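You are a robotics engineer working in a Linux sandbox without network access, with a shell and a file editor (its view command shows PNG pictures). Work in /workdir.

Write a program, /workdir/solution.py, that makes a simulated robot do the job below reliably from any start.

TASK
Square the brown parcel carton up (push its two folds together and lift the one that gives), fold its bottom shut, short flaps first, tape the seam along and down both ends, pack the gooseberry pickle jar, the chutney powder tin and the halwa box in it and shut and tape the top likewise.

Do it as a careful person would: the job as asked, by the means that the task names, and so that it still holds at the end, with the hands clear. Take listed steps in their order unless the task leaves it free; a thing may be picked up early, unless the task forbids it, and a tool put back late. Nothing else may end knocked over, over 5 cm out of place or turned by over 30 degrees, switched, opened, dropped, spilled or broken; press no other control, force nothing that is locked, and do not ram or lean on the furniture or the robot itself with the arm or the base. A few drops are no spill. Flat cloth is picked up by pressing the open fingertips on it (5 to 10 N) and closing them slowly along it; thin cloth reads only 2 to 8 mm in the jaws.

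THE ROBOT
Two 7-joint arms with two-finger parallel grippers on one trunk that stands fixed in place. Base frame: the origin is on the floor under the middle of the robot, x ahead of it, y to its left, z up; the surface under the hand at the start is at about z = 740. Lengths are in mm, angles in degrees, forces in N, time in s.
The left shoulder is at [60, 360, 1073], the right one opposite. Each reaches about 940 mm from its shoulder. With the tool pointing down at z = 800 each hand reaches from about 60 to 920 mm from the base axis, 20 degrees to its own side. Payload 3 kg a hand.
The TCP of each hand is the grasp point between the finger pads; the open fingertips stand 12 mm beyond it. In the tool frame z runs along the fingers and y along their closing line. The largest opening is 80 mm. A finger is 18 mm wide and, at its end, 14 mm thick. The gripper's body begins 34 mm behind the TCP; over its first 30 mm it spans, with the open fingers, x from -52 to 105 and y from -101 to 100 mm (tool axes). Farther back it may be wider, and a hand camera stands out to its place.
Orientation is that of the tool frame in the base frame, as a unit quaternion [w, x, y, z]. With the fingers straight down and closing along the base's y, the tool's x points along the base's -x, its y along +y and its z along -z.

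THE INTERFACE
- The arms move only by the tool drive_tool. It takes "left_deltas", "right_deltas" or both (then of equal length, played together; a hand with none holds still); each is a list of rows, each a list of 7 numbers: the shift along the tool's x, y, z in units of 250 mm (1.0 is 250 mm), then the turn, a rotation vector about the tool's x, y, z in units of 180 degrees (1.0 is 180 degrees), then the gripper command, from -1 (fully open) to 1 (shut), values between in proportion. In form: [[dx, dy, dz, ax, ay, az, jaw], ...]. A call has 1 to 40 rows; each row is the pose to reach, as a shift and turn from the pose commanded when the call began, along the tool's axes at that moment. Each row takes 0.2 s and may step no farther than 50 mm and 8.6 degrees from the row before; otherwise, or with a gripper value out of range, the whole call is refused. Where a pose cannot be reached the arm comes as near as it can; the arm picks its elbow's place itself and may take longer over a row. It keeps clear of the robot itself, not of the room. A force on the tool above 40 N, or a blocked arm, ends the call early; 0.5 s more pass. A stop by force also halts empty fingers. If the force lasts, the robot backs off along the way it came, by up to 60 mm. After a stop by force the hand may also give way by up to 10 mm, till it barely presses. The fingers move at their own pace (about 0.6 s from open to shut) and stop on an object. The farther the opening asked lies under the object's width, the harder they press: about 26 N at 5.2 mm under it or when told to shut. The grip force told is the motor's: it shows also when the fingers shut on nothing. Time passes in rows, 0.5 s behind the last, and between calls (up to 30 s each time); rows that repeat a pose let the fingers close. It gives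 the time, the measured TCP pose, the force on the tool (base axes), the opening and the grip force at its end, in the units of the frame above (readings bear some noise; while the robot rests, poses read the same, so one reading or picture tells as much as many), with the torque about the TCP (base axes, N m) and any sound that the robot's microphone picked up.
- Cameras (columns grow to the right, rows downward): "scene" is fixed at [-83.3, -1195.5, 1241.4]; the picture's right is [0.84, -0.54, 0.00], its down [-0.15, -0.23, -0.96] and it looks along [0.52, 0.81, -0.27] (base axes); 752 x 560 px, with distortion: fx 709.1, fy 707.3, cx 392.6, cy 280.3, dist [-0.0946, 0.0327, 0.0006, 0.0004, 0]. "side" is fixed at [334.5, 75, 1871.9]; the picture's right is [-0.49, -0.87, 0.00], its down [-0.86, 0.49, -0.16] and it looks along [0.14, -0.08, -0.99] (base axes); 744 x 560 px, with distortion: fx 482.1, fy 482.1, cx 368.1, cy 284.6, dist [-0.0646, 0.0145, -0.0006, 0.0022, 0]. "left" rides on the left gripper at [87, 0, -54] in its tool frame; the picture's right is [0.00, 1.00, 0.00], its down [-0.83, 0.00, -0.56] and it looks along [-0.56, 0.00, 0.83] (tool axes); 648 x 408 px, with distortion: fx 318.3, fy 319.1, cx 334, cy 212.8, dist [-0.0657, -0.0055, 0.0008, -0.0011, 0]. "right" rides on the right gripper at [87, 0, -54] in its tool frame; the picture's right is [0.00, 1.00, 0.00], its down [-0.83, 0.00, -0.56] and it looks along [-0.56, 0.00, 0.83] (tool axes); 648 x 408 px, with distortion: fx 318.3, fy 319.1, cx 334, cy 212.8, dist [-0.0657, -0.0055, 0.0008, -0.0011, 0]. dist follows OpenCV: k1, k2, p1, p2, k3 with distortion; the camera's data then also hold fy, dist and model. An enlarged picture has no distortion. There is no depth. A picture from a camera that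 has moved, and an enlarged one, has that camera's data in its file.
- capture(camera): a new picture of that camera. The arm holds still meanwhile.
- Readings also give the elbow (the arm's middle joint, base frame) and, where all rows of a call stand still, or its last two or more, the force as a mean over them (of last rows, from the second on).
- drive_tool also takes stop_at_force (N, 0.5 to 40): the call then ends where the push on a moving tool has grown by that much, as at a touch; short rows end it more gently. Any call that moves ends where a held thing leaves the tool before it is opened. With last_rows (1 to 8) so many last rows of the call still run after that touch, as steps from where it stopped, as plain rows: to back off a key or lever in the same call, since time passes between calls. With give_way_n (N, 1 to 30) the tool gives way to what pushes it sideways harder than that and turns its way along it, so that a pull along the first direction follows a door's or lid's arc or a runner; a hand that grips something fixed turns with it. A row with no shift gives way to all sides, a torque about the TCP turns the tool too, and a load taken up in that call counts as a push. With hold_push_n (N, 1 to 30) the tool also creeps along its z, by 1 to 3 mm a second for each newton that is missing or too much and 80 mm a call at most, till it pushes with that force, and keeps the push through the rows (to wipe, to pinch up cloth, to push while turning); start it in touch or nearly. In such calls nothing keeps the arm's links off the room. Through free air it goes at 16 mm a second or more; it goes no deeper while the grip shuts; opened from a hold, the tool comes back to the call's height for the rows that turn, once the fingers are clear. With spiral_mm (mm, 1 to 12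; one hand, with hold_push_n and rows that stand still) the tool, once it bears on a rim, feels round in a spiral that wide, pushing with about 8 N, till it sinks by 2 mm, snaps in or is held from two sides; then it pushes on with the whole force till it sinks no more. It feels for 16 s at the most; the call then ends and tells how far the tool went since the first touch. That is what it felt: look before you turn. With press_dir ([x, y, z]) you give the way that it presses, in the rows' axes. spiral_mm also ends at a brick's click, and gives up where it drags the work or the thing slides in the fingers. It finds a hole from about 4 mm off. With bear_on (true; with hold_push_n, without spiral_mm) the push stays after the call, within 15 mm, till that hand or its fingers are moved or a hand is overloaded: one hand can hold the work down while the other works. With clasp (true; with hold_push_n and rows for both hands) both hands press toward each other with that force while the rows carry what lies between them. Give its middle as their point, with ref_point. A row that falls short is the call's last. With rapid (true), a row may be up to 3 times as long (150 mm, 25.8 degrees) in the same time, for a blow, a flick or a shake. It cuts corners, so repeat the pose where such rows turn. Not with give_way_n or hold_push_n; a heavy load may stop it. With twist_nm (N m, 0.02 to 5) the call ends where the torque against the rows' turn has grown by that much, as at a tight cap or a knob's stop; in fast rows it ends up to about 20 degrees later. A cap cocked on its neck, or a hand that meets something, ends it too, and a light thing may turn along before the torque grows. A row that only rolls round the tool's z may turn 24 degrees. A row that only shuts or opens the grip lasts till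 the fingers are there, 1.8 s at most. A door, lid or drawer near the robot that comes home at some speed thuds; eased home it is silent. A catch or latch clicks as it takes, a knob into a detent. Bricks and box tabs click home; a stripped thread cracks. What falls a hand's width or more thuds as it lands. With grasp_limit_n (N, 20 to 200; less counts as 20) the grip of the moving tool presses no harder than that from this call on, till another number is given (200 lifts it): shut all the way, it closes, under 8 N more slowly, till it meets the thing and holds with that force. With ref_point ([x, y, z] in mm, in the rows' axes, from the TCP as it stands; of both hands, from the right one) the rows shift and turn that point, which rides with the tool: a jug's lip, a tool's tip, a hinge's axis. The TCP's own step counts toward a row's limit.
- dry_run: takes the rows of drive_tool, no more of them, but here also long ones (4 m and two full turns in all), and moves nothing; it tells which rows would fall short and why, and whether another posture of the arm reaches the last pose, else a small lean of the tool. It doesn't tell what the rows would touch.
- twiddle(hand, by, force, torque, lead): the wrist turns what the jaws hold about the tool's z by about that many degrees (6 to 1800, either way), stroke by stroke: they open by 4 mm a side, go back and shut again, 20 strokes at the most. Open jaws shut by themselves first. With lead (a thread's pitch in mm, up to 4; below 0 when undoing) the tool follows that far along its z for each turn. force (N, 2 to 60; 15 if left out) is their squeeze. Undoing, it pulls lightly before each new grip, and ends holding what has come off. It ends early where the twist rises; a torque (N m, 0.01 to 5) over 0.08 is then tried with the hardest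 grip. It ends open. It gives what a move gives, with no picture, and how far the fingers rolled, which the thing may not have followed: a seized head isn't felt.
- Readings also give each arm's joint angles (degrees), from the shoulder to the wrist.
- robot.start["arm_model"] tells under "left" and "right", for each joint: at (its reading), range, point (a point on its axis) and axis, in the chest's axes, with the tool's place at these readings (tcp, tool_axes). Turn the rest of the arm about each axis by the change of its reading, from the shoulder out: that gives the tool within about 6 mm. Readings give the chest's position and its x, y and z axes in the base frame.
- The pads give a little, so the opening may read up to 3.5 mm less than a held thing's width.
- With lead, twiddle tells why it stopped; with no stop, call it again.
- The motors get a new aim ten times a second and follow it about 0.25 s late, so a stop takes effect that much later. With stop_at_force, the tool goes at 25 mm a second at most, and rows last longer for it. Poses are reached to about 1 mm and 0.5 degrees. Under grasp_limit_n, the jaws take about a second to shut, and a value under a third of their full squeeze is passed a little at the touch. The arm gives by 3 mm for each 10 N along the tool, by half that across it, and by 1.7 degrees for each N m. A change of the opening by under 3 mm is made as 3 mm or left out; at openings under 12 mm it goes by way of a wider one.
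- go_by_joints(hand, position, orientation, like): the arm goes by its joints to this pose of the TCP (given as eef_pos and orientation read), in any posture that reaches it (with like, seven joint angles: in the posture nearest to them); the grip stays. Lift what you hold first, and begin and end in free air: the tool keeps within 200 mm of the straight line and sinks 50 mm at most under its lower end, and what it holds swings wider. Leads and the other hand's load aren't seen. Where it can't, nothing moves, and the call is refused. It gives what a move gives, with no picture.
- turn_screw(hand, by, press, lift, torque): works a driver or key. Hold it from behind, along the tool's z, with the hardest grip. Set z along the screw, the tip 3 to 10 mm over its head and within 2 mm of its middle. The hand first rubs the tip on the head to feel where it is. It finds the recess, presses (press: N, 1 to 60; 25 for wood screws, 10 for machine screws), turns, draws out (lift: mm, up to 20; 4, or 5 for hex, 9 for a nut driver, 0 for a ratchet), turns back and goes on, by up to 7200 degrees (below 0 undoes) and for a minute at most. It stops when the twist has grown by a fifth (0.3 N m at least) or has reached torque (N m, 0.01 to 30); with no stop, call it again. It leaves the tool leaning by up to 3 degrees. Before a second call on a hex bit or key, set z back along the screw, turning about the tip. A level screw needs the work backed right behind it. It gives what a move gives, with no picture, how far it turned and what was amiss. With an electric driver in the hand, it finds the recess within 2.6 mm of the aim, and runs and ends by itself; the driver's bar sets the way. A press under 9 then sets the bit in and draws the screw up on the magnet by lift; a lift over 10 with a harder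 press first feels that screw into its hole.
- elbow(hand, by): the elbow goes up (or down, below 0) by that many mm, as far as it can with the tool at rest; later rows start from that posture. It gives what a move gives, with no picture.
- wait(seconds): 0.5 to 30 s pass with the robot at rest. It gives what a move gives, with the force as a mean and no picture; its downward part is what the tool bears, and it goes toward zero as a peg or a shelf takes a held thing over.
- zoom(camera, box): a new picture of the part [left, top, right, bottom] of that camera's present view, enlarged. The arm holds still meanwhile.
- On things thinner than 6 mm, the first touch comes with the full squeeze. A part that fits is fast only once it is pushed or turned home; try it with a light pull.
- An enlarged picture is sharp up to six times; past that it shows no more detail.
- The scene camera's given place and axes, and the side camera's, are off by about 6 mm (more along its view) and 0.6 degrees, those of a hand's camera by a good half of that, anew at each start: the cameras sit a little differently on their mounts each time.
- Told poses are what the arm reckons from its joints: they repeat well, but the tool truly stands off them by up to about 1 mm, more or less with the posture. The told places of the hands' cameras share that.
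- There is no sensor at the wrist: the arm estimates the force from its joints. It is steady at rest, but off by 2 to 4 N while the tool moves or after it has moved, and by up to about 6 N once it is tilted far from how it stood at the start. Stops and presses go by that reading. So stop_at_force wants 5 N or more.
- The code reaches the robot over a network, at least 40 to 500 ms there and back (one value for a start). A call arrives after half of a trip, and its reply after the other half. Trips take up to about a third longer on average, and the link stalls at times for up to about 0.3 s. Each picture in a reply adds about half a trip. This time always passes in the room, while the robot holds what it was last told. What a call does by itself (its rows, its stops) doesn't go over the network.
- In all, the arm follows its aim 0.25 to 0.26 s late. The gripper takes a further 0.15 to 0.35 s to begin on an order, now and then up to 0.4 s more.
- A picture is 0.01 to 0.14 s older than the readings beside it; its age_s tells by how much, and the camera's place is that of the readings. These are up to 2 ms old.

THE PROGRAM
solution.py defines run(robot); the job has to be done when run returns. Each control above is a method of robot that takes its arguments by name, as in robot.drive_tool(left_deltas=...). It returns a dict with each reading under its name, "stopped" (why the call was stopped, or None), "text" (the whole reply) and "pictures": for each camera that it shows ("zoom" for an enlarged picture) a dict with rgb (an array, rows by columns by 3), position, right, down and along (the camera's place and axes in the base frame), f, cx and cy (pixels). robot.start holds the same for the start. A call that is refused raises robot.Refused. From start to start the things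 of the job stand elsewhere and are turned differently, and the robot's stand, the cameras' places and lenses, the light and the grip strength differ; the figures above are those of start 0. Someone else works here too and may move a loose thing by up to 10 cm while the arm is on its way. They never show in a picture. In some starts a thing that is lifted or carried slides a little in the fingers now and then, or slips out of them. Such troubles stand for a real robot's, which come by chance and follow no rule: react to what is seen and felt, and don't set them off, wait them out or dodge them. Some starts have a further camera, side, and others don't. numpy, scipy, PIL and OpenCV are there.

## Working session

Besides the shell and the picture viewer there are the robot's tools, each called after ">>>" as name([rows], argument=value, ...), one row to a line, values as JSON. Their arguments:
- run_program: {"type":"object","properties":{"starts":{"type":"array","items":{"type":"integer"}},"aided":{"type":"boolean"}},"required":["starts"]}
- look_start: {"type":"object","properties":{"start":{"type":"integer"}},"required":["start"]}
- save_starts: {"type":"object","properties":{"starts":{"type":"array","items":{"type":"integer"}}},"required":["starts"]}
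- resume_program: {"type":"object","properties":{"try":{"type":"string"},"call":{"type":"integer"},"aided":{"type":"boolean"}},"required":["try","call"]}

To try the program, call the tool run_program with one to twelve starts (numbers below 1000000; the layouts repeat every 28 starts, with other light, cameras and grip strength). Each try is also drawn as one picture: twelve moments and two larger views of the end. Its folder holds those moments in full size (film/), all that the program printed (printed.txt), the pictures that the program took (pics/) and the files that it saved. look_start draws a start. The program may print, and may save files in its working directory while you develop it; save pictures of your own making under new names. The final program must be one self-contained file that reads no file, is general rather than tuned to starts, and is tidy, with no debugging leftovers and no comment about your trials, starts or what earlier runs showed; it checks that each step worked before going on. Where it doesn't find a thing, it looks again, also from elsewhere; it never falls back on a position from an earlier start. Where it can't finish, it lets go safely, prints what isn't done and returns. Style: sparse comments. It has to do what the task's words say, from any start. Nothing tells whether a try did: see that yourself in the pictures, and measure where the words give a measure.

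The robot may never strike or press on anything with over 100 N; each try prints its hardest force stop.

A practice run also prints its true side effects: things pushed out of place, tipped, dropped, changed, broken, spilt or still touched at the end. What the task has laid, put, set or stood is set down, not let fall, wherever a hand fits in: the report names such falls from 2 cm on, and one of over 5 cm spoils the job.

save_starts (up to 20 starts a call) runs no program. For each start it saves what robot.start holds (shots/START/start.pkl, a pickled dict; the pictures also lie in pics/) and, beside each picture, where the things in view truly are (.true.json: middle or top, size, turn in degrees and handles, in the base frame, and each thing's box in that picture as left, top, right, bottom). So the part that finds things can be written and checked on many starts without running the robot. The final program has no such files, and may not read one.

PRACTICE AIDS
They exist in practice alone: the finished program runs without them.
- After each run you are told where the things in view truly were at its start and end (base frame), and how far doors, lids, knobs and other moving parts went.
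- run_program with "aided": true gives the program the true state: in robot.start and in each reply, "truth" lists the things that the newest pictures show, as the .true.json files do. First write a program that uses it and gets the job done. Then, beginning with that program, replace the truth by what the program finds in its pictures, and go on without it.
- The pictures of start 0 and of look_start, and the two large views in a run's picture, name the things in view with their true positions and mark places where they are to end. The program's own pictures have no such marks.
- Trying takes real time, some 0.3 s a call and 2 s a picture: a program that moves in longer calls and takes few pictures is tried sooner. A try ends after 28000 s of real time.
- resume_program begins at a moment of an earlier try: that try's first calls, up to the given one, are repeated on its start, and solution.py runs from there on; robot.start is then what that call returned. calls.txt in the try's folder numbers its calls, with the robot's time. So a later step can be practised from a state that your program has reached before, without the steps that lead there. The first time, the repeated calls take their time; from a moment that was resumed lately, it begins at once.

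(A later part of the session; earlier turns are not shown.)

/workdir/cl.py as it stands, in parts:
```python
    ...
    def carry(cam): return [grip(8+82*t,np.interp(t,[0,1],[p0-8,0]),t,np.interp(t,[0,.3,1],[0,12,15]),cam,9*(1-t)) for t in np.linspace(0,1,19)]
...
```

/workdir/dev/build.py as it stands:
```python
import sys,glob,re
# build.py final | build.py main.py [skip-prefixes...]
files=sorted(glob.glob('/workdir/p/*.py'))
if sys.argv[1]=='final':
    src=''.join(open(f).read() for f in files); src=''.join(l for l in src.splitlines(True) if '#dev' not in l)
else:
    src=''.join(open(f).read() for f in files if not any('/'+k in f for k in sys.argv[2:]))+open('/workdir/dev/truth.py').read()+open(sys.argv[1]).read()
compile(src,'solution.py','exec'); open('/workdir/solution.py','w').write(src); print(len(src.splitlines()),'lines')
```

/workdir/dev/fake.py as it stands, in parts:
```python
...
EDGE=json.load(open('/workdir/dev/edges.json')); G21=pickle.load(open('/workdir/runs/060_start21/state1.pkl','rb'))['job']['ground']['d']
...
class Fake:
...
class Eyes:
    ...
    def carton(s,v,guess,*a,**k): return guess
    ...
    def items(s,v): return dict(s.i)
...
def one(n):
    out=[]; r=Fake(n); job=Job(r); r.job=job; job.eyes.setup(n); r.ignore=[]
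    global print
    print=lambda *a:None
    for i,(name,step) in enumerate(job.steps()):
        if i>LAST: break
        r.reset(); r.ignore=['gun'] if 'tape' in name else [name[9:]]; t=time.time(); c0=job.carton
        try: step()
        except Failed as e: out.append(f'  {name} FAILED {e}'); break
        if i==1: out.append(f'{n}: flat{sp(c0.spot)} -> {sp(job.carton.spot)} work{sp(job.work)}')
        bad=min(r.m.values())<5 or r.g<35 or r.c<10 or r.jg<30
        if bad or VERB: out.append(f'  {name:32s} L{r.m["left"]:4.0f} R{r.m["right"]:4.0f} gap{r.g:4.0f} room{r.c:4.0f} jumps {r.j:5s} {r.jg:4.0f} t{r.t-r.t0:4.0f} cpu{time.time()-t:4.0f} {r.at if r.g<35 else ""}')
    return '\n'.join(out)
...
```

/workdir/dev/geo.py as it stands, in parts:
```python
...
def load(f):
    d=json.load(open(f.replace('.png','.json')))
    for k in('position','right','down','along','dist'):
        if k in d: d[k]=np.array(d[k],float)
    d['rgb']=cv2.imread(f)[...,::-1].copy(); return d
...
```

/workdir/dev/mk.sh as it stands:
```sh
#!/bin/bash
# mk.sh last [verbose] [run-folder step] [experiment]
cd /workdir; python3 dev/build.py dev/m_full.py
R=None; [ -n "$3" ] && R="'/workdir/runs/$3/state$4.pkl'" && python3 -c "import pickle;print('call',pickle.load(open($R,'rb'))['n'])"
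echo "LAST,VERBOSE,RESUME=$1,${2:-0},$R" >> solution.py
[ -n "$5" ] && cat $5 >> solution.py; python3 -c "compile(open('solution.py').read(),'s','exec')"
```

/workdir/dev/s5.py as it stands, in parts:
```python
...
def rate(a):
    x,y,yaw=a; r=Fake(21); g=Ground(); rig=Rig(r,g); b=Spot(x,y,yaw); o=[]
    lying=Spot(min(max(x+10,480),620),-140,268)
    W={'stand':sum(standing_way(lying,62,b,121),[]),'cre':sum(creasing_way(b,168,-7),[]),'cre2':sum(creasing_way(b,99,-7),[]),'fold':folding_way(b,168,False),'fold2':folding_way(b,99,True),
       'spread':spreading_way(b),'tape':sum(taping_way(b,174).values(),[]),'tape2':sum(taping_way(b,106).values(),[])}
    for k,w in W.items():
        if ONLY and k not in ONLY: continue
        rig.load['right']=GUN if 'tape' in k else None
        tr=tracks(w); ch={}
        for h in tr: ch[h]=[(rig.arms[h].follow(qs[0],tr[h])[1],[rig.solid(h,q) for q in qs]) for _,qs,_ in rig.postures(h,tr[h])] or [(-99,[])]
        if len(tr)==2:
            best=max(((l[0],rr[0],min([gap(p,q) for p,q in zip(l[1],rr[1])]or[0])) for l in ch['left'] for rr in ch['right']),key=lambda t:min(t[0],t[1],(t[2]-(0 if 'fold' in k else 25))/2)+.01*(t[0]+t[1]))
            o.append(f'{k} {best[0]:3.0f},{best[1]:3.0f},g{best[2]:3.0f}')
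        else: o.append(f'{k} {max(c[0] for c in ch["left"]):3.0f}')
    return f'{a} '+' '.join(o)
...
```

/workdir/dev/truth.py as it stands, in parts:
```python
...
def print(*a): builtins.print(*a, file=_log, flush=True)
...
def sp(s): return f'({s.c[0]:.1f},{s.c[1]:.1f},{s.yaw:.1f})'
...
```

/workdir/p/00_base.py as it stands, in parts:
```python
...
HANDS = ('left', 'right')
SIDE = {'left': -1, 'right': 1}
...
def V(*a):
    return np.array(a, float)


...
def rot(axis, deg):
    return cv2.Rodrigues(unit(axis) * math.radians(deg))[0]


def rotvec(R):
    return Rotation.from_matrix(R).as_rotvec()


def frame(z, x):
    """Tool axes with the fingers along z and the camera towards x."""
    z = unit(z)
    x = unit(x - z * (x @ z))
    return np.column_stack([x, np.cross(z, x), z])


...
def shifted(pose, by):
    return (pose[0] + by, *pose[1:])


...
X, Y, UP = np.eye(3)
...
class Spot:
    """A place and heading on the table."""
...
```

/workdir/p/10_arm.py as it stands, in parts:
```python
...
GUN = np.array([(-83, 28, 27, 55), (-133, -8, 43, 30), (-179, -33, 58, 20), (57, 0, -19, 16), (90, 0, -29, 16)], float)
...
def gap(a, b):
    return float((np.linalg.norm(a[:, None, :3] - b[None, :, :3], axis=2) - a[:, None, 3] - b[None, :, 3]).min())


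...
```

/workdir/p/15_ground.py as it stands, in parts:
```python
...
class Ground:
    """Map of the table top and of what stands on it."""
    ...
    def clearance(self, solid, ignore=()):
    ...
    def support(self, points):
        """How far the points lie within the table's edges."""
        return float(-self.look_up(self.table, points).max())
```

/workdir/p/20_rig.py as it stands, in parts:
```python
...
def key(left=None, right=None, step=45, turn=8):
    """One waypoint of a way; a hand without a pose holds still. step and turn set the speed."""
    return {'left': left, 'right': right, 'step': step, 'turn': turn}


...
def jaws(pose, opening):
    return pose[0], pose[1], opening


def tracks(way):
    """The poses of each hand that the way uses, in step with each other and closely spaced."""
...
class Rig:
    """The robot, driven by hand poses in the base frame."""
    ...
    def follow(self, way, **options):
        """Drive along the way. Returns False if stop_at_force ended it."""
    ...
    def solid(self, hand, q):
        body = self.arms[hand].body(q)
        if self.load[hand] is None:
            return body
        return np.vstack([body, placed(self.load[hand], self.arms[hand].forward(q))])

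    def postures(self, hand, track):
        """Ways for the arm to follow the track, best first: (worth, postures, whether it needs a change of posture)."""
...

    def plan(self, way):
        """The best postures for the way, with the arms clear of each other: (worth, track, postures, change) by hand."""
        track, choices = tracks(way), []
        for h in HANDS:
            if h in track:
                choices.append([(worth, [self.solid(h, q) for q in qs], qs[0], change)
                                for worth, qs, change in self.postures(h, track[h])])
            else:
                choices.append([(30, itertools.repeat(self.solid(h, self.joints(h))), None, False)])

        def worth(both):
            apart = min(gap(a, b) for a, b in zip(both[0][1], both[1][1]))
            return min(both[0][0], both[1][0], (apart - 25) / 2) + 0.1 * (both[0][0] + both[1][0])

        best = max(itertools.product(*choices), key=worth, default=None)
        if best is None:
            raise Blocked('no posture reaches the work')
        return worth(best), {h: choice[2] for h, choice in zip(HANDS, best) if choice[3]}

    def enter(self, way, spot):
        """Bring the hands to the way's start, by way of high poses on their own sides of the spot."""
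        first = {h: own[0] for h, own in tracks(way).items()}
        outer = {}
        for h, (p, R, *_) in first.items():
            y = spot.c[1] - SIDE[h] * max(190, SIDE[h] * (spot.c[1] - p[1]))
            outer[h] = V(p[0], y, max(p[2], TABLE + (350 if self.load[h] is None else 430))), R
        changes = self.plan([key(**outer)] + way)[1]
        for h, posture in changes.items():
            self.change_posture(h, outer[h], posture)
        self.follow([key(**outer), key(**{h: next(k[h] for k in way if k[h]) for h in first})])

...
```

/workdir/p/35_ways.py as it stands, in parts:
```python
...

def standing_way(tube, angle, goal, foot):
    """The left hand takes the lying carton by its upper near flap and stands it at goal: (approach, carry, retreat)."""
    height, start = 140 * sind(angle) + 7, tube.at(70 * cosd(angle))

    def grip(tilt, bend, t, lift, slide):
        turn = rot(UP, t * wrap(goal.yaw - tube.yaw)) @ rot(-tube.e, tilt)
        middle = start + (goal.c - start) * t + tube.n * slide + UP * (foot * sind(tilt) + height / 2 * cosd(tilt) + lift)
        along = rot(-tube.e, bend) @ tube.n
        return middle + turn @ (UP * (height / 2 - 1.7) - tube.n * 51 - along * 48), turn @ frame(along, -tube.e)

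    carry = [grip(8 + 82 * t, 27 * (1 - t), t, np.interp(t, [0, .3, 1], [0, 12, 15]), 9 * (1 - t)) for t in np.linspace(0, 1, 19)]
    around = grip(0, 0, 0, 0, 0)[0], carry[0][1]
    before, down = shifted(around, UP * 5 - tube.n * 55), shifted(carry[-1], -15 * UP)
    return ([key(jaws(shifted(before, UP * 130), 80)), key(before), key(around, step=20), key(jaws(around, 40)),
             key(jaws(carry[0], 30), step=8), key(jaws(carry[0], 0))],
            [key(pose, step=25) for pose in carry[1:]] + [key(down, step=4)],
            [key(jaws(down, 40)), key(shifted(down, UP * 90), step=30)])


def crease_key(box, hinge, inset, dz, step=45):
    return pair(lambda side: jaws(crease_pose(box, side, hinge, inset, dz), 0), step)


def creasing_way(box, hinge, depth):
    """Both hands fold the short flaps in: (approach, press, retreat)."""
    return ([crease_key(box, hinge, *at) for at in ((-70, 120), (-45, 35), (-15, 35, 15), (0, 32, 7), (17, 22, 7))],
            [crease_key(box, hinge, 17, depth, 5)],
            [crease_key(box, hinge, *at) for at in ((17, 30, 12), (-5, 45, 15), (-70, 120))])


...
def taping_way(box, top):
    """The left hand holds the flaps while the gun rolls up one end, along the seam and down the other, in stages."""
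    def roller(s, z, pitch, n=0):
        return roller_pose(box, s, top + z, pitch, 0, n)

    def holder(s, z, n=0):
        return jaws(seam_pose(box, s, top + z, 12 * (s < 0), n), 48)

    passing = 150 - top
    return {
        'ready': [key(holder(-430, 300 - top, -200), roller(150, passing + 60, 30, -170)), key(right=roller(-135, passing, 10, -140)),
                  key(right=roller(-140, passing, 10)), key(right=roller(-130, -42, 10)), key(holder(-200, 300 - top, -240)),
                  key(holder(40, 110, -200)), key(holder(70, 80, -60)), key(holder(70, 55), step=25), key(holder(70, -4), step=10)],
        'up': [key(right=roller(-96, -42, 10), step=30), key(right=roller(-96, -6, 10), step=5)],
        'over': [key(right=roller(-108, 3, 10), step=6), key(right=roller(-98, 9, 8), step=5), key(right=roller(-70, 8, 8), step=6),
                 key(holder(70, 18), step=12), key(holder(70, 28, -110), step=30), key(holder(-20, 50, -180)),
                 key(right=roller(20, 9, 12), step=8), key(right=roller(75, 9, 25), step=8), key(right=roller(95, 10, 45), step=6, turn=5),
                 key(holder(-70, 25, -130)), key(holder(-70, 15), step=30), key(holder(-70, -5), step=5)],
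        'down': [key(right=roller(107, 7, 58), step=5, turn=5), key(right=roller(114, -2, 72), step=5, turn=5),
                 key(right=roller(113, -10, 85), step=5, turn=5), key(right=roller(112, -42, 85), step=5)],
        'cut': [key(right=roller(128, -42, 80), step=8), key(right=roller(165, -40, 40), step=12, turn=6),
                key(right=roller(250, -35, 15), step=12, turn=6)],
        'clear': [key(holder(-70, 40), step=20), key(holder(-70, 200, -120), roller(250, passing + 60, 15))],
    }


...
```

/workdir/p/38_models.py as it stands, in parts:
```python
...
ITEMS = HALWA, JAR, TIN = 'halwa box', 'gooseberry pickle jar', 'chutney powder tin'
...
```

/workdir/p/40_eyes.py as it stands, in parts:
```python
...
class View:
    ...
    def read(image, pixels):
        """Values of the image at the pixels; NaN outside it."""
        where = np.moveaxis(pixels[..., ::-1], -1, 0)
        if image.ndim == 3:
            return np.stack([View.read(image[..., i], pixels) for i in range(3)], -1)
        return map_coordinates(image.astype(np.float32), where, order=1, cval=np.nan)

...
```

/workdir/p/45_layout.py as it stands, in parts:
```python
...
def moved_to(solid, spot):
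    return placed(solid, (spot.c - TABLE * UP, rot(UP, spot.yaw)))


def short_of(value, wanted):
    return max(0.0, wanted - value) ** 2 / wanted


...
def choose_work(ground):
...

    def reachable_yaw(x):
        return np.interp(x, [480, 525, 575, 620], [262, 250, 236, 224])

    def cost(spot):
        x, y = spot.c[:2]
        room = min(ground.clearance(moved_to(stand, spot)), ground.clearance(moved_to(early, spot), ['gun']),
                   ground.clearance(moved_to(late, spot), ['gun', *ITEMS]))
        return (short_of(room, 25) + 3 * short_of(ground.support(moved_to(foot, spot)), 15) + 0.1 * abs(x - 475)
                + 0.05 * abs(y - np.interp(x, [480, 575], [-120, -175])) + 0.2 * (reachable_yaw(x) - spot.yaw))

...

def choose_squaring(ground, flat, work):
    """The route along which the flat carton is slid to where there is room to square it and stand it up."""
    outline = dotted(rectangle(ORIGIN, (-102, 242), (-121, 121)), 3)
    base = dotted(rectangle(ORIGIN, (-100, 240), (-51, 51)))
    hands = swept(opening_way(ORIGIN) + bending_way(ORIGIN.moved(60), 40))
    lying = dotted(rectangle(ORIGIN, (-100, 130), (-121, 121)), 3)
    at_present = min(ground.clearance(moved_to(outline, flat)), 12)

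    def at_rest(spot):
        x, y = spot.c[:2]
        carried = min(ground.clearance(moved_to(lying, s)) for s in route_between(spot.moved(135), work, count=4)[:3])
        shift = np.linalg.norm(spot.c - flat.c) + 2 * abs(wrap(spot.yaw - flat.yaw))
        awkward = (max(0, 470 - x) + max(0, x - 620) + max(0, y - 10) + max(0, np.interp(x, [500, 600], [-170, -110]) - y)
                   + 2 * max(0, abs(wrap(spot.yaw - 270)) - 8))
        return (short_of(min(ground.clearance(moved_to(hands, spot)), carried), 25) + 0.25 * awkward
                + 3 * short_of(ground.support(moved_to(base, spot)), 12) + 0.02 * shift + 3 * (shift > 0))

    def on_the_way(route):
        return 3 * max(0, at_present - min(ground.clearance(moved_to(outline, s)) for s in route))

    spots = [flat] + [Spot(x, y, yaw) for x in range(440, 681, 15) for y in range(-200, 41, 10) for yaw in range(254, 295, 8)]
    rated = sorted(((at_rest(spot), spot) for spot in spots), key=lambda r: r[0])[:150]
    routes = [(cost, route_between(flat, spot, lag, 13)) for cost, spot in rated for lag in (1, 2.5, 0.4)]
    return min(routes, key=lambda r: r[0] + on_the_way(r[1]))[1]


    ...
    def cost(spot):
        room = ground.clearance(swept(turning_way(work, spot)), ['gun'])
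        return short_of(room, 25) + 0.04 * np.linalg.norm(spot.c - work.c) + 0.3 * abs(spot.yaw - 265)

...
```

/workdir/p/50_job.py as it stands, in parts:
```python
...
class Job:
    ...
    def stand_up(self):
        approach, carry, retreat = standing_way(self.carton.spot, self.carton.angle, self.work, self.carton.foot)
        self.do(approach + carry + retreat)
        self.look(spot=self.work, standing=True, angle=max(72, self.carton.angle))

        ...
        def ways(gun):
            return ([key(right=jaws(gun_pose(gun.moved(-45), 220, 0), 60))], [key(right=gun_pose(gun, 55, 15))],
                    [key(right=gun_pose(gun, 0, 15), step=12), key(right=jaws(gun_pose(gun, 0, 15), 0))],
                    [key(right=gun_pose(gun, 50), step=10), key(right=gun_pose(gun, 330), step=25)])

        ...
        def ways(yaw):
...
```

```bash
cd /workdir; export OMP_NUM_THREADS=1; python3 - <<'EOF'
p='p/35_ways.py'; s=open(p).read()
s=s.replace("((-70, 120), (-45, 35), (-15, 35, 15), (0, 32, 7), (17, 22, 7))","((-28, 120), (-28, 35), (-12, 35, 15), (0, 32, 7), (17, 22, 7))")
s=s.replace("((17, 30, 12), (-5, 45, 15), (-70, 120))","((17, 30, 12), (-5, 45, 15), (-28, 120))")
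s=s.replace('''def standing_way(tube, angle, goal, foot):
    """The left hand takes the lying carton''','''def standing_way(tube, angle, goal, foot, hand):
    """The hand takes the lying carton''')
s=s.replace("turn @ frame(along, -tube.e)","turn @ frame(along, SIDE[hand] * tube.e)")
i=s.index("    return ([key(jaws(shifted(before, UP * 130), 80))"); j=s.index("def crease_key")
s=s[:i]+'''    stages = ([(jaws(shifted(before, UP * 130), 80), 45), (before, 45), (around, 20), (jaws(around, 40), 45),
               (jaws(carry[0], 30), 8), (jaws(carry[0], 0), 45)],
              [(pose, 25) for pose in carry[1:]] + [(down, 4)], [(jaws(down, 40), 45), (shifted(down, UP * 90), 30)])
    return [[key(**{hand: pose}, step=step) for pose, step in stage] for stage in stages]


'''+s[j:]
open(p,'w').write(s)
p='p/20_rig.py'; s=open(p).read()
s=s.replace("outer[h] = V(p[0], y,","outer[h] = V(min(p[0], 520), y,")
open(p,'w').write(s)
p='dev/s5.py'; s=open(p).read()
s=s.replace("'stand':sum(standing_way(lying,62,b,121),[])","'stand':sum(standing_way(lying,62,b,121,'left'),[]),'standR':sum(standing_way(lying,62,b,121,'right'),[])").replace('for c in ch["left"]','for c in list(ch.values())[0]')
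open(p,'w').write(s)
EOF
cat > dev/s7.py <<'EOF'
exec(open('/workdir/dev/fake.py').read().split("if __name__")[0])
NAMES=['sh']*5+['up']*3+['elb']*3+['fore']*7+['wr']*3+['fing']*9+['palm']*14+['bump','cam','cam','cam']+['neck']*4+['gun']*5
def rate(a):
    x,y,yaw,top=a; r=Fake(21); rig=Rig(r,Ground()); b=Spot(x,y,yaw); rig.load['right']=GUN
    w=sum(taping_way(b,top).values(),[]); tr=tracks(w); ch={}
    for h in tr: ch[h]=[(rig.arms[h].follow(qs[0],tr[h])[1],[rig.solid(h,q) for q in qs],qs) for _,qs,_ in rig.postures(h,tr[h])]
    l,rr=max(((l,rr) for l in ch['left'] for rr in ch['right']),key=lambda t:min(t[0][0]*2,t[1][0]*2,np.mean(np.sort([gap(p,q) for p,q in zip(t[0][1],t[1][1])])[:8])-25))
    o=[f'{a} L{l[0]:.0f} R{rr[0]:.0f}']; loc=lambda p:f'({(p-b.c)@b.e:.0f},{(p-b.c)@b.n:.0f},{p[2]-740-top:.0f})'
    for i,(p,q) in enumerate(zip(l[1],rr[1])):
        D=np.linalg.norm(p[:,None,:3]-q[None,:,:3],axis=2)-p[:,None,3]-q[None,:,3]; u,v=np.unravel_index(D.argmin(),D.shape)
        A=rig.arms['left']; m=np.minimum(l[2][i]-A.low,A.high-l[2][i])
        if D.min()<LIM or m.min()<12: o.append(f'  {i} gap{D.min():.0f} {NAMES[u]}-{NAMES[v]} L{loc(tr["left"][i][0])} R{loc(tr["right"][i][0])} m{m.min():.0f} j{m.argmin()+1}')
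    return '\n'.join(o[:1]+o[1::STEP])
LIM=int(sys.argv[2]); STEP=int(sys.argv[3])
with Pool(2) as p:
    for o in p.imap(rate,eval(sys.argv[1])): print(o)
EOF
python3 dev/s7.py "[(470,-120,262,174),(600,-170,226,106)]" 35 1; python3 dev/s5.py "[(470,-120,262),(540,-150,246),(600,-140,226),(600,-170,222),(600,-170,226),(600,-200,226)]" stand standR cre cre2
```

```text
(470, -120, 262, 174) L1 R39
  0 gap437 cam-gun L(-432,-200,138) R(216,-170,216) m10 j4
  1 gap398 cam-gun L(-432,-200,138) R(172,-166,210) m10 j4
  2 gap360 cam-gun L(-432,-200,138) R(128,-162,204) m10 j4
  3 gap323 cam-gun L(-432,-200,138) R(84,-159,198) m10 j4
  4 gap286 cam-gun L(-432,-200,138) R(40,-155,192) m10 j4
  5 gap252 cam-gun L(-432,-200,138) R(-3,-151,186) m10 j4
  6 gap218 cam-gun L(-432,-200,138) R(-47,-147,179) m10 j4
  7 gap180 cam-palm L(-432,-200,138) R(-91,-144,173) m10 j4
  8 gap146 cam-palm L(-432,-200,138) R(-135,-140,167) m10 j4
  9 gap175 cam-gun L(-432,-200,138) R(-136,-93,167) m10 j4
  10 gap197 cam-gun L(-432,-200,138) R(-138,-47,167) m10 j4
  11 gap225 cam-gun L(-432,-200,138) R(-140,0,167) m10 j4
  12 gap239 cam-gun L(-432,-200,138) R(-130,0,149) m10 j4
  13 gap210 palm-gun L(-386,-208,138) R(-130,0,149) m8 j4
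  14 gap180 palm-gun L(-340,-216,138) R(-130,0,149) m8 j4
  15 gap155 palm-gun L(-294,-224,138) R(-130,0,149) m8 j4
  16 gap137 palm-gun L(-248,-232,138) R(-130,0,149) m10 j4
  20 gap109 palm-gun L(-57,-216,128) R(-130,0,149) m10 j7
  21 gap79 neck-elb L(-8,-208,125) R(-130,0,149) m5 j7
  22 gap21 neck-elb L(40,-200,122) R(-130,0,149) m1 j7
  23 gap1 neck-elb L(50,-153,112) R(-130,0,149) m3 j7
  24 gap-5 wr-elb L(60,-107,102) R(-130,0,149) m6 j7
  25 gap-30 wr-elb L(70,-60,92) R(-130,0,149) m8 j7
  26 gap-31 neck-fore L(70,-30,80) R(-130,0,149) m9 j7
  27 gap-47 neck-fore L(70,-0,67) R(-130,0,149) m11 j7
  28 gap-24 neck-fore L(70,-0,38) R(-130,0,149) m12 j7
  29 gap3 neck-fore L(70,-0,8) R(-130,0,149) m13 j7
  30 gap19 neck-fore L(70,-0,8) R(-96,0,149) m13 j7
  31 gap33 neck-palm L(70,-0,8) R(-96,0,185) m13 j7
  34 gap16 neck-palm L(70,-0,8) R(-76,-0,199) m14 j7
  35 gap17 neck-palm L(70,-0,30) R(-76,-0,199) m13 j7
  38 gap59 wr-elb L(70,-110,40) R(-76,-0,199) m11 j7
  42 gap35 palm-gun L(-22,-180,62) R(-42,0,200) m23 j7
  43 gap25 palm-gun L(-22,-180,62) R(-8,-0,200) m23 j7
  44 gap24 palm-gun L(-22,-180,62) R(27,0,200) m23 j7
(600, -170, 226, 106) L27 R12
  28 gap35 wr-elb L(70,-30,80) R(-130,-0,149) m29 j7
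  29 gap22 neck-fore L(70,0,67) R(-130,-0,149) m29 j7
  30 gap32 neck-fore L(70,0,38) R(-130,-0,149) m30 j7
  32 gap32 neck-palm L(70,0,8) R(-96,-0,149) m30 j7
  33 gap33 neck-palm L(70,0,8) R(-96,-0,185) m30 j7
  36 gap16 neck-palm L(70,0,8) R(-76,-0,199) m31 j7
  37 gap17 neck-palm L(70,0,30) R(-76,-0,199) m31 j7
  44 gap35 palm-gun L(-22,-180,62) R(-42,-0,200) m52 j7
  45 gap25 palm-gun L(-22,-180,62) R(-8,0,200) m52 j7
  46 gap24 palm-gun L(-22,-180,62) R(27,0,200) m52 j7
(470, -120, 262) stand  50 standR -22 cre  41, 20,g139 cre2  41, 20,g139
(540, -150, 246) stand  29 standR  11 cre  57, 19,g139 cre2  58, 19,g139
(600, -140, 226) stand -18 standR  18 cre -30, 20,g139 cre2   6, 21,g139
(600, -170, 222) stand -96 standR  18 cre -99, 19,g  0 cre2 -99, 19,g  0
(600, -170, 226) stand -85 standR  18 cre -26, 18,g100 cre2 -57, 20,g139
(600, -200, 226) stand -121 standR  18 cre -99, 18,g  0 cre2 -99, 22,g  0
```

```bash
cd /workdir; grep -l "rip" runs/0[3-5]*/log.txt | tail -4; d=$(grep -l "snap" runs/0[3-5]*/log.txt | tail -1); d=$(dirname $d); echo $d; awk '/^def run/,0' $d/solution.py | cut -c1-250; grep -h "qL\|plan" runs/04[0-9]*/log.txt | tail -12 | cut -c1-160
```

```text
runs/044_start21/log.txt
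runs/052_start21/log.txt
runs/055_start21/log.txt
runs/057_start21/log.txt
runs/043_start21
def run(robot):
    b=Bot(robot); c,e,n,th=ufit(alltr(b)); print(c,e,n,th)
    M=toolM(18); G=lambda s,z,ps,y=0:gunpose(c+e*s+n*y+UP*(174+z),e,ps,M)
    for s in(195,200,205,210,215,220,230,240,255,270,290,320):
        b.go(right=[G(s,-45,10)],step=20,turn=5)
        if st(b,e,s): break
    state(b)
    zoom_at(b,'left',c+UP*140+e*150,110)
qL[-78. -43. 108. 115.  60.  65.  59.] qR[-60.  30.  35. 139.  20. 102. -77.]
qL[-25. -41.  33. 138.  21.  78.  -3.] qR[-42. -38.  31. 149.  33.  52. -41.] None
plan left 38 [ -28.   13.   51.  108.   36.   74. -112.] [-13.  41.  39. 119.  48.  45.  44.]
plan right 6 [-22. -63.  28. 168.  73.  68. -91.] [-54.  25.  62. 156. 118.  33.  -1.]
qL[ -16.   34.   45.  118.   30.   47. -119.] qR[ -30.  -16.   57.  164.  118.   37. -138.] [array([1.3, 0.5, 0.3]), array([0.8, 0.3, 0.1])]
qL[-27.  37.  48. 122.  57.  61. -92.] qR[ -43.   18.   40.  140.   66.   71. -104.] [array([ 0.1, -0. ,  0.8]), array([ 1.7, -0.2,  0.7])]
qL[-32.  30.  55. 136. 100.  45. -28.] qR[-43.   8.  43. 156. 105.  65. -30.] [array([-0.9,  0.5, -0.6]), array([1. , 0.4, 0. ])]
qL[-13.  36.  39. 120.  50.  49.  46.] qR[-35.   3.  48. 161. 115.  46.  18.] [array([-0.1,  0.7,  0. ]), array([0.6, 0.4, 0.6])]
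plan left 44 [-14.  17.  33. 110.  50.  79.  57.] [-13.  55.  33. 103.  57.  80.  36.]
plan right -4 [-13. -56.  23. 174.  92.  59.  71.] [-29.  25.  23. 162. 115.  83.  -9.]
```

```bash
cd /workdir; for r in 041 042 055; do echo == $r; awk '/^def run/,0' runs/${r}_start21/solution.py | cut -c1-250; head -5 runs/${r}_start21/log.txt | cut -c1-200; grep -h "qL" runs/${r}_start21/log.txt | cut -c1-120|head -4; done
```

```text
== 041
def run(robot):
    b=Bot(robot); c,e,n,th=ufit(alltr(b)); print(c,e,n,th)
    M=toolM(18); G=lambda s,z,ps,y=0:gunpose(c+e*s+n*y+UP*(174+z),e,ps,M)
    def st(tag):
        F=b.F('right'); L=b.F('left'); print(tag,'R',V(F@e,F@n,F[2]),'L',V(L@e,L@n,L[2]),'T',round(V(*b.last['right_torque'])@n,2),b.last['right_grip_width'],[l for l in b.last['text'].split('\n') if 'heard' in l],b.last['stopped'])
    b.go(left=[(b.cmd['left'][0]-UP*3,)])
    b.go(right=[G(118,-4,70),G(118,-6,80),G(118,-8,90),G(118,-10,98)],step=16); st('118'); print(qs(b))
    for s in(116,114,113,112):
        b.go(right=[G(s,-10,98)],step=6); st(s)
    state(b)
    for z in(-20,-30,-40,-50,-60):
        b.go(right=[G(112,z,98)],step=6); st(z)
    state(b)
    b.go(right=[G(125,-60,98)],step=6); st('off')
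    b.go(right=[G(150,-60,90)],step=6); st('off')
    b.go(left=[(b.cmd['left'][0]+UP*30,),(b.cmd['left'][0]+UP*30-n*180,)]); state(b,'left off')
    b.go(left=[look_pose(c-n*230+e*170+UP*260,c+e*110+UP*150,UP)])
    zoom_at(b,'left',c+UP*140+e*110,90)
[465.  -86.9 740. ] [-0.5 -0.9  0. ] [ 0.9 -0.5 -0. ] 88.7
118 R [ 0.2  0.1 -3.8] L [ 0.2 -0.6 15.9] T 0.14 22.0 [] None
qL[-78. -43. 108. 115.  60.  65.  59.] qR[-60.  30.  35. 139.  20. 102. -77.]
116 R [ 0.8  0.3 -4. ] L [ 0.1 -0.9 16.2] T 0.04 22.0 [] None
114 R [ 3.4 -0.2 -4.2] L [-1.3 -1.3 16.2] T 0.11 22.0 [] None
qL[-78. -43. 108. 115.  60.  65.  59.] qR[-60.  30.  35. 139.  20. 102. -77.]
== 042
def run(robot):
    b=Bot(robot); c,e,n,th=ufit(alltr(b)); print(c,e,n,th)
    M=toolM(18); G=lambda s,z,ps,y=0:gunpose(c+e*s+n*y+UP*(174+z),e,ps,M)
    for w in((122,-50,95),(122,-50,80),(122,-50,70),(122,-50,60),(122,-50,52),(122,-50,45),(125,-50,38),(128,-50,30),(135,-50,30),(145,-50,30),(155,-50,30),(165,-50,30),(165,-50,20),(175,-45,10),(190,-45,10)):
        b.go(right=[G(*w)],step=20,turn=5)
        if st(b,e,w): break
    b.go(left=[(b.cmd['left'][0]+UP*30,),(b.cmd['left'][0]+UP*30-n*180,)]); state(b,'left off')
    b.go(left=[look_pose(c-n*230+e*170+UP*260,c+e*110+UP*150,UP)])
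    zoom_at(b,'left',c+UP*140+e*110,90)
[466.9 -85.9 740. ] [-0.5 -0.9  0. ] [ 0.9 -0.5 -0. ] 88.7
(122, -50, 95) R [ 0.3 -0.7 -5.4] L [-0.4  0.9 13. ] T 0.12 22.0 [] None
(122, -50, 80) R [ 0.8 -0.9 -5.1] L [ 0.4 -0.5 14.6] T 0.03 22.0 [] None
(122, -50, 70) R [-0.3 -0.2 -6. ] L [ 1.3 -0.6 15.3] T 0.04 22.0 [] None
(122, -50, 60) R [ 1.  -0.2 -4.4] L [ 0.7 -0.8 15. ] T 0.15 22.0 [] None
== 055
def run(robot):
    b=Bot(robot); T=alltr(b); c,e,n,th=ufit(T); n=np.cross(UP,e); print(c,e,n,th)
    b.go(right=[(V(560,-420,1100),)])
    for nm,h,up,s0,n0,cam in(('halwa box',60,5,53,0,1),('chutney powder tin',70,2,-63,-23,-1),('gooseberry pickle jar',68,2,-21,23,1)):
        x=T[nm]; p=V(*x['centre'])+UP*(h/2+up); Rp=frame(-UP,e*cam); R=Rp
        if 'box' in nm:
            u=rot(UP,x['yaw']+90)@V(1,0,0) if 0 else rot(UP,x['yaw'])@V(1,0,0); R=frame(-UP,u*np.sign(u@Rp[:,0]))
        pl=c+e*s0+n*n0+UP*max(76,5.5+h+up)
        m,q=plan(b,'left',[(p+UP*220,R),(p,R),(pl+UP*200,Rp),(pl,Rp)]); joints(b,'left',p+UP*220,R,q)
        b.go(left=[(p+UP*30,R,60 if 'box' in nm else 74)]); b.go(left=[(p,R)],step=10); b.go(left=[(p,R,0)],grasp_limit_n=20); w=b.last['left_grip_width']
        b.go(left=[(p+UP*20,R)],step=10); b.go(left=[(p+UP*190,R)],step=30); b.last=b.r.wait(seconds=.5); print(nm,w,b.F('left'),b.last['left_grip_width'])
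        b.go(left=[(pl+UP*180,Rp),(pl+UP*50,Rp)],step=35); state(b,'above')
        for z in(25,12,5,0):
            b.go(left=[(pl+UP*z,Rp)],step=6); state(b,z)
            if b.last['stopped']: return
        zoom_at(b,'scene',c+UP*130,170)
        b.go(left=[(None,None,w+12)]*2); b.go(left=[(pl+UP*60,Rp)],step=15); b.go(left=[(pl+UP*180,Rp)])
        T2=state(b,'left',('side','left')); c,e,n,th=ufit(T2); n=np.cross(UP,e); d=V(*T2[nm]['centre'])-c; print(c,e,d@e,d@n,d[2],T2[nm]['tilt'])
[482.5 -99.6 740. ] [-0.1 -1.  -0. ] [ 1.  -0.1  0. ] 88.7
plan left 20 [-70. -61.  63. 145.  52.  79.  20.] [-73. -79. 105.  96.  80.  74.  96.]
joints left [-67.7, -56.8, 62.2, 145.9, 49.8, 76.3, 21.9] None 0.5
halwa box 39.1 [ 0.9  0.1 -2.9] 39.1
above FL [ 1.6 -1.5 -1. ] FR [ 0.8  1.  -1.5] [554.0, -108.0, 792.0] -98.0 90 bb=90 bt=-59 bw=91 fb=90 ft=-58 lb=90 lt=0 lw=89 rb=90 rt=0 rw=89 
```

```bash
cd /workdir; export OMP_NUM_THREADS=1; python3 - <<'EOF'
p='p/35_ways.py'; s=open(p).read()
s=s.replace("key(right=roller(-70, 8, 8), step=6),","key(right=roller(-80, 8, 8), step=6),")
s=s.replace("key(holder(-20, 50, -180)),","key(holder(-20, 50, -205)),")
s=s.replace("key(holder(40, 110, -200)), key(holder(70, 80, -60)), key(holder(70, 55), step=25)","key(holder(20, 70, -200)), key(holder(70, 58, -90)), key(holder(70, 55), step=25)")
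open(p,'w').write(s)
EOF
time python3 dev/s5.py "[(x,y,a) for x,Y,A in ((470,(-80,-140,-200),(224,234,244)),(530,(-100,-160,-220),(224,234)),(590,(-120,-180),(216,224,232))) for y in Y for a in A]" tape tape2 cre fold2 stand standR
```

```text
(470, -80, 224) stand  50 standR -22 cre  65,  7,g139 fold2  23, 48,g  7 tape  26,  7,g 24 tape2  23,  8,g 24
(470, -80, 234) stand  50 standR -22 cre  64, 12,g139 fold2  22, 53,g  7 tape  24, 16,g 24 tape2  21, 15,g 24
(470, -80, 244) stand  50 standR -22 cre  54,  7,g139 fold2  14, 57,g  7 tape  19, 23,g 24 tape2  17, 23,g 24
(470, -140, 224) stand  49 standR -22 cre  60,  6,g139 fold2  31, 45,g  7 tape  33,  8,g 24 tape2  30,  8,g 24
(470, -140, 234) stand  50 standR -22 cre  62,  5,g139 fold2  31, 50,g  7 tape  29, 17,g 24 tape2  27, 17,g 24
(470, -140, 244) stand  50 standR -22 cre  60,  6,g139 fold2  30, 54,g  7 tape  23, 25,g 20 tape2  22, 25,g 24
(470, -200, 224) stand  30 standR -22 cre  52,  6,g139 fold2  38, 43,g  7 tape  39, 10,g 24 tape2  29, 10,g 24
(470, -200, 234) stand  32 standR -22 cre  59, -2,g139 fold2  38, 48,g  7 tape  32, 18,g 11 tape2  29, 19,g 24
(470, -200, 244) stand  34 standR -22 cre  57,  7,g139 fold2  39, 51,g  7 tape  22, 27,g  2 tape2  23, 27,g 19
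(530, -100, 224) stand  47 standR  10 cre  47, 14,g139 fold2  32, 60,g  7 tape  36, 17,g 24 tape2  32, 17,g 24
(530, -100, 234) stand  47 standR  10 cre  62, 12,g139 fold2  32, 64,g  7 tape  32, 25,g 24 tape2  31, 24,g 24
(530, -160, 224) stand  26 standR  10 cre  38, 17,g139 fold2  39, 56,g  7 tape  30, 18,g 24 tape2  29, 18,g 24
(530, -160, 234) stand  27 standR  10 cre  56, 10,g139 fold2  38, 61,g  7 tape  35, 26,g 21 tape2  28, 26,g 24
(530, -220, 224) stand -50 standR  10 cre  25,  6,g139 fold2  35, 55,g  7 tape  26, 21,g 24 tape2  32, 21,g 24
(530, -220, 234) stand -88 standR   5 cre  49, 11,g139 fold2  32, 59,g  7 tape  28, 29,g  5 tape2  27, 29,g 16
(590, -120, 216) stand  15 standR  17 cre -99, 18,g  0 fold2  29, 64,g  7 tape -41, 22,g  1 tape2 -76, 22,g 24
(590, -120, 224) stand  13 standR  17 cre  -5, 24,g139 fold2  29, 61,g  7 tape  31, 20,g 24 tape2  38, 20,g 24
(590, -120, 232) stand  13 standR  17 cre  38, 20,g139 fold2  29, 56,g  7 tape  21, -3,g-10 tape2  29,-31,g 15
(590, -180, 216) stand -83 standR  17 cre -99, 19,g  0 fold2  27, 65,g  7 tape -46, 22,g 24 tape2 -46, 22,g 24
(590, -180, 224) stand -78 standR  17 cre -81, 16,g 83 fold2  30, 62,g  7 tape  31, 26,g 21 tape2  36, 26,g 24
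(590, -180, 232) stand -51 standR  17 cre  28, 19,g139 fold2  37, 57,g  7 tape  18, 11,g  2 tape2  21, 11,g  5
real	1m3.543s
user	2m0.313s
sys	0m0.116s
```

```bash
cd /workdir; export OMP_NUM_THREADS=1; python3 - <<'EOF'
p='p/45_layout.py'; s=open(p).read()
i=s.index("    def reachable_yaw(x):"); j=s.index("def choose_squaring")
s=s[:i]+'''    def cost(spot, aside):
        x, y = spot.c[:2]
        room = min(ground.clearance(moved_to(stand, spot)), ground.clearance(moved_to(early, spot), ['gun']),
                   ground.clearance(moved_to(late, spot), ['gun', *ITEMS]))
        far = np.interp(x, [520, 590], [1, 5])
        return (short_of(room, 25) + 0.5 * short_of(ground.support(moved_to(foot, spot)), 15) + 0.05 * abs(x - 490) + max(0, x - 590)
                + far * (0.03 * abs(y + 110) + 0.3 * abs(aside)))

    # The farther off the carton stands, the more it has to be turned for the right hand to reach behind it.
    places = [(Spot(x, y, np.interp(x, [470, 530, 590], [242, 236, 228]) + aside), aside)
              for x in range(450, 611, 10) for y in range(-200, -59, 10) for aside in (-8, -4, 0, 4)]
    return min(places, key=lambda place: cost(*place))[0]


'''+s[j:]
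open(p,'w').write(s)
p='p/50_job.py'; s=open(p).read()
s=s.replace("""        approach, carry, retreat = standing_way(self.carton.spot, self.carton.angle, self.work, self.carton.foot)
""","""        ways = {h: standing_way(self.carton.spot, self.carton.angle, self.work, self.carton.foot, h) for h in HANDS}
        hand = max(HANDS, key=lambda h: self.rig.ease(h, sum(ways[h], [])))
        approach, carry, retreat = ways[hand]
""")
open(p,'w').write(s)
p='p/20_rig.py'; s=open(p).read()
s=s.replace('''    def plan(self, way):''','''    def ease(self, hand, way):
        """The worth of the hand's best postures for the way."""
        return max((worth for worth, _, _ in self.postures(hand, tracks(way)[hand])), default=-100)

    def plan(self, way):''')
open(p,'w').write(s)
p='dev/fake.py'; s=open(p).read()
s=s.replace("bad=min(r.m.values())<5 or r.g<35 or r.c<10 or r.jg<30","bad=min(r.m.values())<4 or r.g<(5 if 'long' in name else 18 if 'tape' in name else 30) or r.c<10 or r.jg<30")
s=s.replace("work{sp(job.work)}')","work{sp(job.work)} edge {EDGE[str(n)][\"edge\"]:.0f}')")
s=s.replace("{name:32s}","{i:2d} {name[:18]:18s}").replace("t{r.t-r.t0:4.0f} cpu{time.time()-t:4.0f}","")
open('dev/fake.py','w').write(s)
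EOF
time python3 dev/fake.py 2>&1 | cut -c1-130 > view/fake.txt; cat view/fake.txt | sed 's/\.0//g; s/  */ /g'
```

```text
0: flat(438.7,-8.5,277) -> (440,10,278) work(470,-60,242) edge 288
 0 find the things L 28 R 3 gap 126 room 999 jumps 999 
1: flat(391.9,-189.4,267) -> (455,-160,262) work(450,-200,242) edge 250
 2 push the carton op L 0 R 11 gap 128 room 17 jumps lrlr 125 
 3 square the carton L 3 R 11 gap 134 room 54 jumps l 92 
 4 stand the carton o L 39 R 37 gap -56 room 105 jumps 999 [ 279. -305. 961.][ 349. -516. 1216.]
 5 fold the short bot L 54 R 2 gap 130 room 74 jumps rr 194 
 7 tape the bottom L 24 R 17 gap 13 room 83 jumps rlr 137 [ 417. -262. 981.][ 511. -85. 1063.]
 8 turn the carton ov L 33 R 2 gap 119 room 22 jumps lrlr 119 
 9 stand the carton o L 12 R 38 gap -32 room 97 jumps 999 [ 294. -260. 977.][ 364. -464. 1216.]
 14 fold the short top L 49 R 2 gap 132 room 63 jumps rr 114 
2: flat(589.4,-202.4,293) -> (515,-160,278) work(520,-140,237) edge 392
 2 push the carton op L 1 R 33 gap 96 room 28 jumps ll 124 
 3 square the carton L 0 R 33 gap 129 room 51 jumps ll 124 
 4 stand the carton o L 37 R 46 gap -16 room 181 jumps 999 [ 386. -348. 961.][ 455. -517. 1216.]
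 8 turn the carton ov L 31 R 10 gap 141 room 6 jumps lrlr 141 
 9 stand the carton o L 22 R 44 gap 25 room 170 jumps 999 [ 352. -205. 890.][ 423. -409. 1216.]
 12 pack the gooseberr L 35 R 45 gap 71 room 8 jumps 999 
3: flat(571.2,-184.4,329) -> (590,-100,278) work(490,-130,240) edge 356
 2 push the carton op L 1 R 34 gap 89 room 27 jumps ll 124 
 3 square the carton L 0 R 45 gap 125 room 43 jumps ll 117 
4: flat(632,-99.8,287) -> (620,-40,278) work(500,-120,243) edge 388
 2 push the carton op L -9 R 27 gap 127 room 27 jumps ll 125 
 3 square the carton L -6 R 43 gap 134 room 40 jumps ll 128 
 12 pack the gooseberr L 29 R 43 gap 119 room 8 jumps 999 
5: flat(623.9,-68.4,267) -> (470,-40,262) work(510,-110,238) edge 388
 2 push the carton op L 1 R 0 gap 128 room 25 jumps rr 158 
 7 tape the bottom L 30 R 23 gap 24 room 9 jumps lr 289 [ 473. -169. 922.][ 556. -37. 1113.]
6: flat(477.8,-137.7,264) -> (515,-160,262) work(450,-200,246) edge 292
 4 stand the carton o L 40 R 37 gap 8 room 163 jumps 999 [ 339. -305. 961.][ 409. -516. 1216.]
 7 tape the bottom L 18 R 21 gap -6 room 61 jumps rl 167 [ 422. -264. 981.][ 503. -81. 1063.]
 9 stand the carton o L 21 R 38 gap 20 room 155 jumps 999 [ 323. -208. 977.][ 394. -411. 1216.]
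7: flat(638,-56.2,271) -> (620,-70,270) work(520,-110,237) edge 400
 2 push the carton op L 0 R 23 gap 104 room 27 jumps lrr 158 
 3 square the carton L 3 R 42 gap 131 room 48 jumps ll 127 
 13 pack the chutney p L -27 R 46 gap 96 room 55 jumps ll 96 
8: flat(590,-10,270) -> (590,-10,270) work(530,-110,236) edge 408
9: flat(548.3,-78.2,280) -> (548.3,-78.2,280) work(510,-110,238) edge 392
 2 push the carton op L 2 R 29 gap 92 room 32 jumps ll 128 
 3 square the carton L 0 R 43 gap 132 room -17 jumps ll 128 
10: flat(584.7,-77.5,322) -> (590,-70,278) work(520,-110,237) edge 396
 2 push the carton op L 4 R 30 gap 127 room -1 jumps l 191 
 3 square the carton L -3 R 44 gap 128 room 7 jumps l 123 
11: flat(547.2,-85.4,281) -> (530,-50,278) work(510,-110,242) edge 396
 3 square the carton L -2 R 39 gap 135 room 41 jumps l 138 
 7 tape the bottom L 27 R 26 gap 7 room 26 jumps lr 308 [ 477. -172. 981.][ 571. 5. 1063.]
 13 pack the chutney p L -16 R 45 gap 104 room 55 jumps ll 96 
12: flat(528.2,-242.8,238) -> (455,-180,262) work(470,-200,234) edge 305
 2 push the carton op L 1 R 12 gap 88 room 27 jumps lrr 158 
 3 square the carton L 4 R 12 gap 134 room 57 jumps 999 
 4 stand the carton o L 31 R 39 gap -57 room 142 jumps 999 [ 279. -325. 961.][ 349. -536. 1216.]
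 5 fold the short bot L 54 R -3 gap 139 room 76 jumps rr 191 
 7 tape the bottom L 29 R 19 gap 17 room 54 jumps rlr 164 [ 429. -257. 981.][ 546. -95. 1063.]
 8 turn the carton ov L 19 R -4 gap 124 room 23 jumps lrlr 124 
 9 stand the carton o L 10 R 40 gap -53 room 134 jumps 999 [ 310. -263. 977.][ 381. -445. 1216.]
 14 fold the short top L 38 R -3 gap 106 room 76 jumps rr 117 
13: flat(657.1,-116.6,297) -> (620,-80,262) work(570,-110,230.7) edge 444
14: flat(540,-210,270) -> (500,-170,270) work(490,-180,240) edge 360
 2 push the carton op L 0 R 25 gap 93 room 27 jumps lrr 158 
 3 square the carton L -1 R 25 gap 124 room 65 jumps ll 121 
 4 stand the carton o L 33 R 42 gap -18 room 176 jumps 999 [ 346. -338. 961.][ 417. -528. 1216.]
 7 tape the bottom L 29 R 26 gap 11 room 57 jumps rl 188 [ 455. -241. 981.][ 555. -68. 1063.]
 9 stand the carton o L 22 R 42 gap 25 room 168 jumps 999 [ 351. -204. 890.][ 422. -408. 1216.]
15: flat(590,-60,270) -> (605,-60,270) work(510,-120,242) edge 396
 2 push the carton op L 1 R -24 gap 128 room 22 jumps lr 162 
 3 square the carton L 3 R 41 gap 134 room 39 jumps l 130 
 7 tape the bottom L 28 R 29 gap 14 room 38 jumps l 274 [ 477. -182. 981.][ 571. -5. 1063.]
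16: flat(525.3,-205.2,280) -> (485,-140,278) work(490,-150,240) edge 340
 2 push the carton op L 2 R 27 gap 93 room 33 jumps ll 125 
 3 square the carton L 1 R 27 gap 134 room 45 jumps ll 132 
 4 stand the carton o L 44 R 42 gap -25 room 156 jumps 999 [ 356. -328. 961.][ 425. -496. 1216.]
 13 pack the chutney p L -16 R 42 gap 96 room 55 jumps ll 96 
17: flat(558,-127.4,272) -> (558,-127.4,272) work(530,-160,236) edge 404
 2 push the carton op L 0 R 27 gap 97 room 19 jumps ll 123 
 3 square the carton L -0 R 38 gap 129 room 59 jumps ll 125 
 7 tape the bottom L 26 R 28 gap 12 room 54 jumps 999 [ 491. -218. 981.][ 603. -52. 1063.]
 9 stand the carton o L 29 R 45 gap 13 room 176 jumps l 132 [ 361. -224. 890.][ 432. -428. 1216.]
18: flat(540,-110,270) -> (540,-110,270) work(490,-110,240) edge 356
 2 push the carton op L -1 R -29 gap 129 room 16 jumps lr 162 
 3 square the carton L 3 R 33 gap 133 room 37 jumps l 129 
 5 fold the short bot L 54 R 3 gap 139 room 102 jumps 999 
 13 pack the chutney p L -15 R 42 gap 96 room 55 jumps ll 96 
19: flat(697.2,-31.6,259) -> (620,-20,262) work(610,-190,232) edge 508
 5 fold the short bot L -7 R 23 gap 140 room 112 jumps rlr 158 
 7 tape the bottom L 17 R -70 gap -54 room 28 jumps rlr 185 [ 567. -245. 922.][ 690. -88. 1063.]
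 12 pack the gooseberr L 24 R 57 gap 137 room 9 jumps 999 
 16 tape the top L 17 R -70 gap -60 room 55 jumps rrr 139 [ 514. -204. 914.][690. -88. 994.]
20: flat(648.4,-151.2,299) -> (620,-100,270) work(570,-110,230.7) edge 448
 2 push the carton op L -2 R -33 gap 129 room 9 jumps lr 164 
 3 square the carton L 3 R 43 gap 126 room 45 jumps l 123 
21: flat(490,-10,270) -> (490,-10,270) work(450,-110,246) edge 312
 2 push the carton op L 3 R 7 gap 128 room 22 jumps rlr 150 
 5 fold the short bot L 27 R 3 gap 122 room 124 jumps rr 194 
 8 turn the carton ov L 31 R 3 gap 120 room 23 jumps rlr 120 
 14 fold the short top L 50 R 3 gap 139 room 119 jumps rr 168 
22: flat(503.8,-124.9,283) -> (440,-70,286) work(490,-140,240) edge 344
 2 push the carton op L 1 R 26 gap 95 room 24 jumps ll 120 
 4 stand the carton o L 19 R 42 gap -16 room 170 jumps 999 [ 338. -274. 961.][ 403. -421. 1216.]
 7 tape the bottom L 28 R 20 gap 1 room 25 jumps r 190 [ 455. -201. 981.][ 555. -28. 1063.]
23: flat(540,-160,270) -> (485,-160,278) work(480,-200,241) edge 356
 2 push the carton op L 2 R 27 gap 98 room 25 jumps ll 123 
 3 square the carton L 1 R 27 gap 126 room 50 jumps ll 123 
 4 stand the carton o L 29 R 41 gap -22 room 193 jumps 999 [ 356. -348. 961.][ 425. -516. 1216.]
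 7 tape the bottom L 25 R 26 gap 4 room 48 jumps rl 157 [ 446. -261. 981.][ 543. -87. 1063.]
24: flat(687.8,-136.1,257) -> (530,-150,262) work(560,-180,236) edge 448
 4 stand the carton o L 62 R -17 gap -31 room 239 jumps r 213 [ 424. -126. 1216.][ 613. -216. 1020.]
 7 tape the bottom L 7 R 29 gap -7 room 21 jumps 999 [ 521. -238. 981.][ 633. -72. 1063.]
25: flat(637.9,-185.6,273) -> (590,-110,270) work(560,-110,232) edge 440
 2 push the carton op L -1 R 25 gap 98 room 25 jumps lrr 156 
 3 square the carton L 2 R 42 gap 128 room 57 jumps ll 124 
26: flat(690,-160,270) -> (530,-170,270) work(600,-90,228) edge 484
 2 push the carton op L 4 R 31 gap 128 room 20 jumps lrlr 151 
 3 square the carton L -15 R 31 gap 134 room 63 jumps 999 
 4 stand the carton o L 22 R 51 gap 10 room 171 jumps 999 [ 376. -338. 961.][ 447. -528. 1216.]
 7 tape the bottom L 24 R -31 gap -28 room 19 jumps 999 [ 553. -142. 942.][ 687. 6. 1063.]
 8 turn the carton ov L 23 R 19 gap 138 room 2 jumps rlr 138 
 11 pack the halwa box L -71 R 58 gap 113 room -19 jumps l 148 
 16 tape the top L 21 R -68 gap -19 room 28 jumps r 295 [ 553. -142. 902.][687. 6. 994.]
27: flat(491,2.6,272) -> (485,-10,278) work(490,-110,240) edge 356
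 2 push the carton op L 9 R 20 gap 128 room -19 jumps lr 175 
 7 tape the bottom L 24 R 20 gap 8 room 58 jumps r 235 [ 455. -171. 981.][ 555. 2. 1063.]
real	6m23.646s
user	12m38.170s
sys	0m0.362s
```

```bash
cd /workdir; export OMP_NUM_THREADS=1; cat > dev/x.py <<'EOF'
def fl(self):
    rig=self.rig; px=rig.robot
    def dry(way):
        d={}
        for h in HANDS:
            own=[k[h] for k in way if k[h]]
            if own:
                o,A,_=rig.aim[h]; d[h+'_deltas']=[[*(A.T@(p[0]-o)/250).tolist(),*(rotvec(A.T@p[1])/math.pi).tolist(),-1] for p in own]
        t=time.time()
        try: r=px.r.dry_run(**d); print({k:v for k,v in r.items() if k!='pictures'},time.time()-t)
        except Exception as e: print('ERR',e)
    L,R=rig.aim['left'],rig.aim['right']
    dry([key(shifted(L,UP*30),shifted(R,UP*30)),key(shifted(L,X*100),shifted(R,X*100))])
    dry([key(shifted(L,UP*30),shifted(R,UP*30)),key(shifted(L,X*600),shifted(R,X*100)),key(L,R)])
    dry([key(shifted(L,UP*30),shifted(R,UP*30)),key(shifted(L,-Y*200),shifted(R,Y*200)),key(L,R)])
    dry([key((L[0],rot(UP,a)@L[1])) for a in (-90,-170,-250)])
Job.fold_long=fl
EOF
dev/mk.sh 6 0 060_start21 6 dev/x.py
```

```text
1441 lines
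call 48
```

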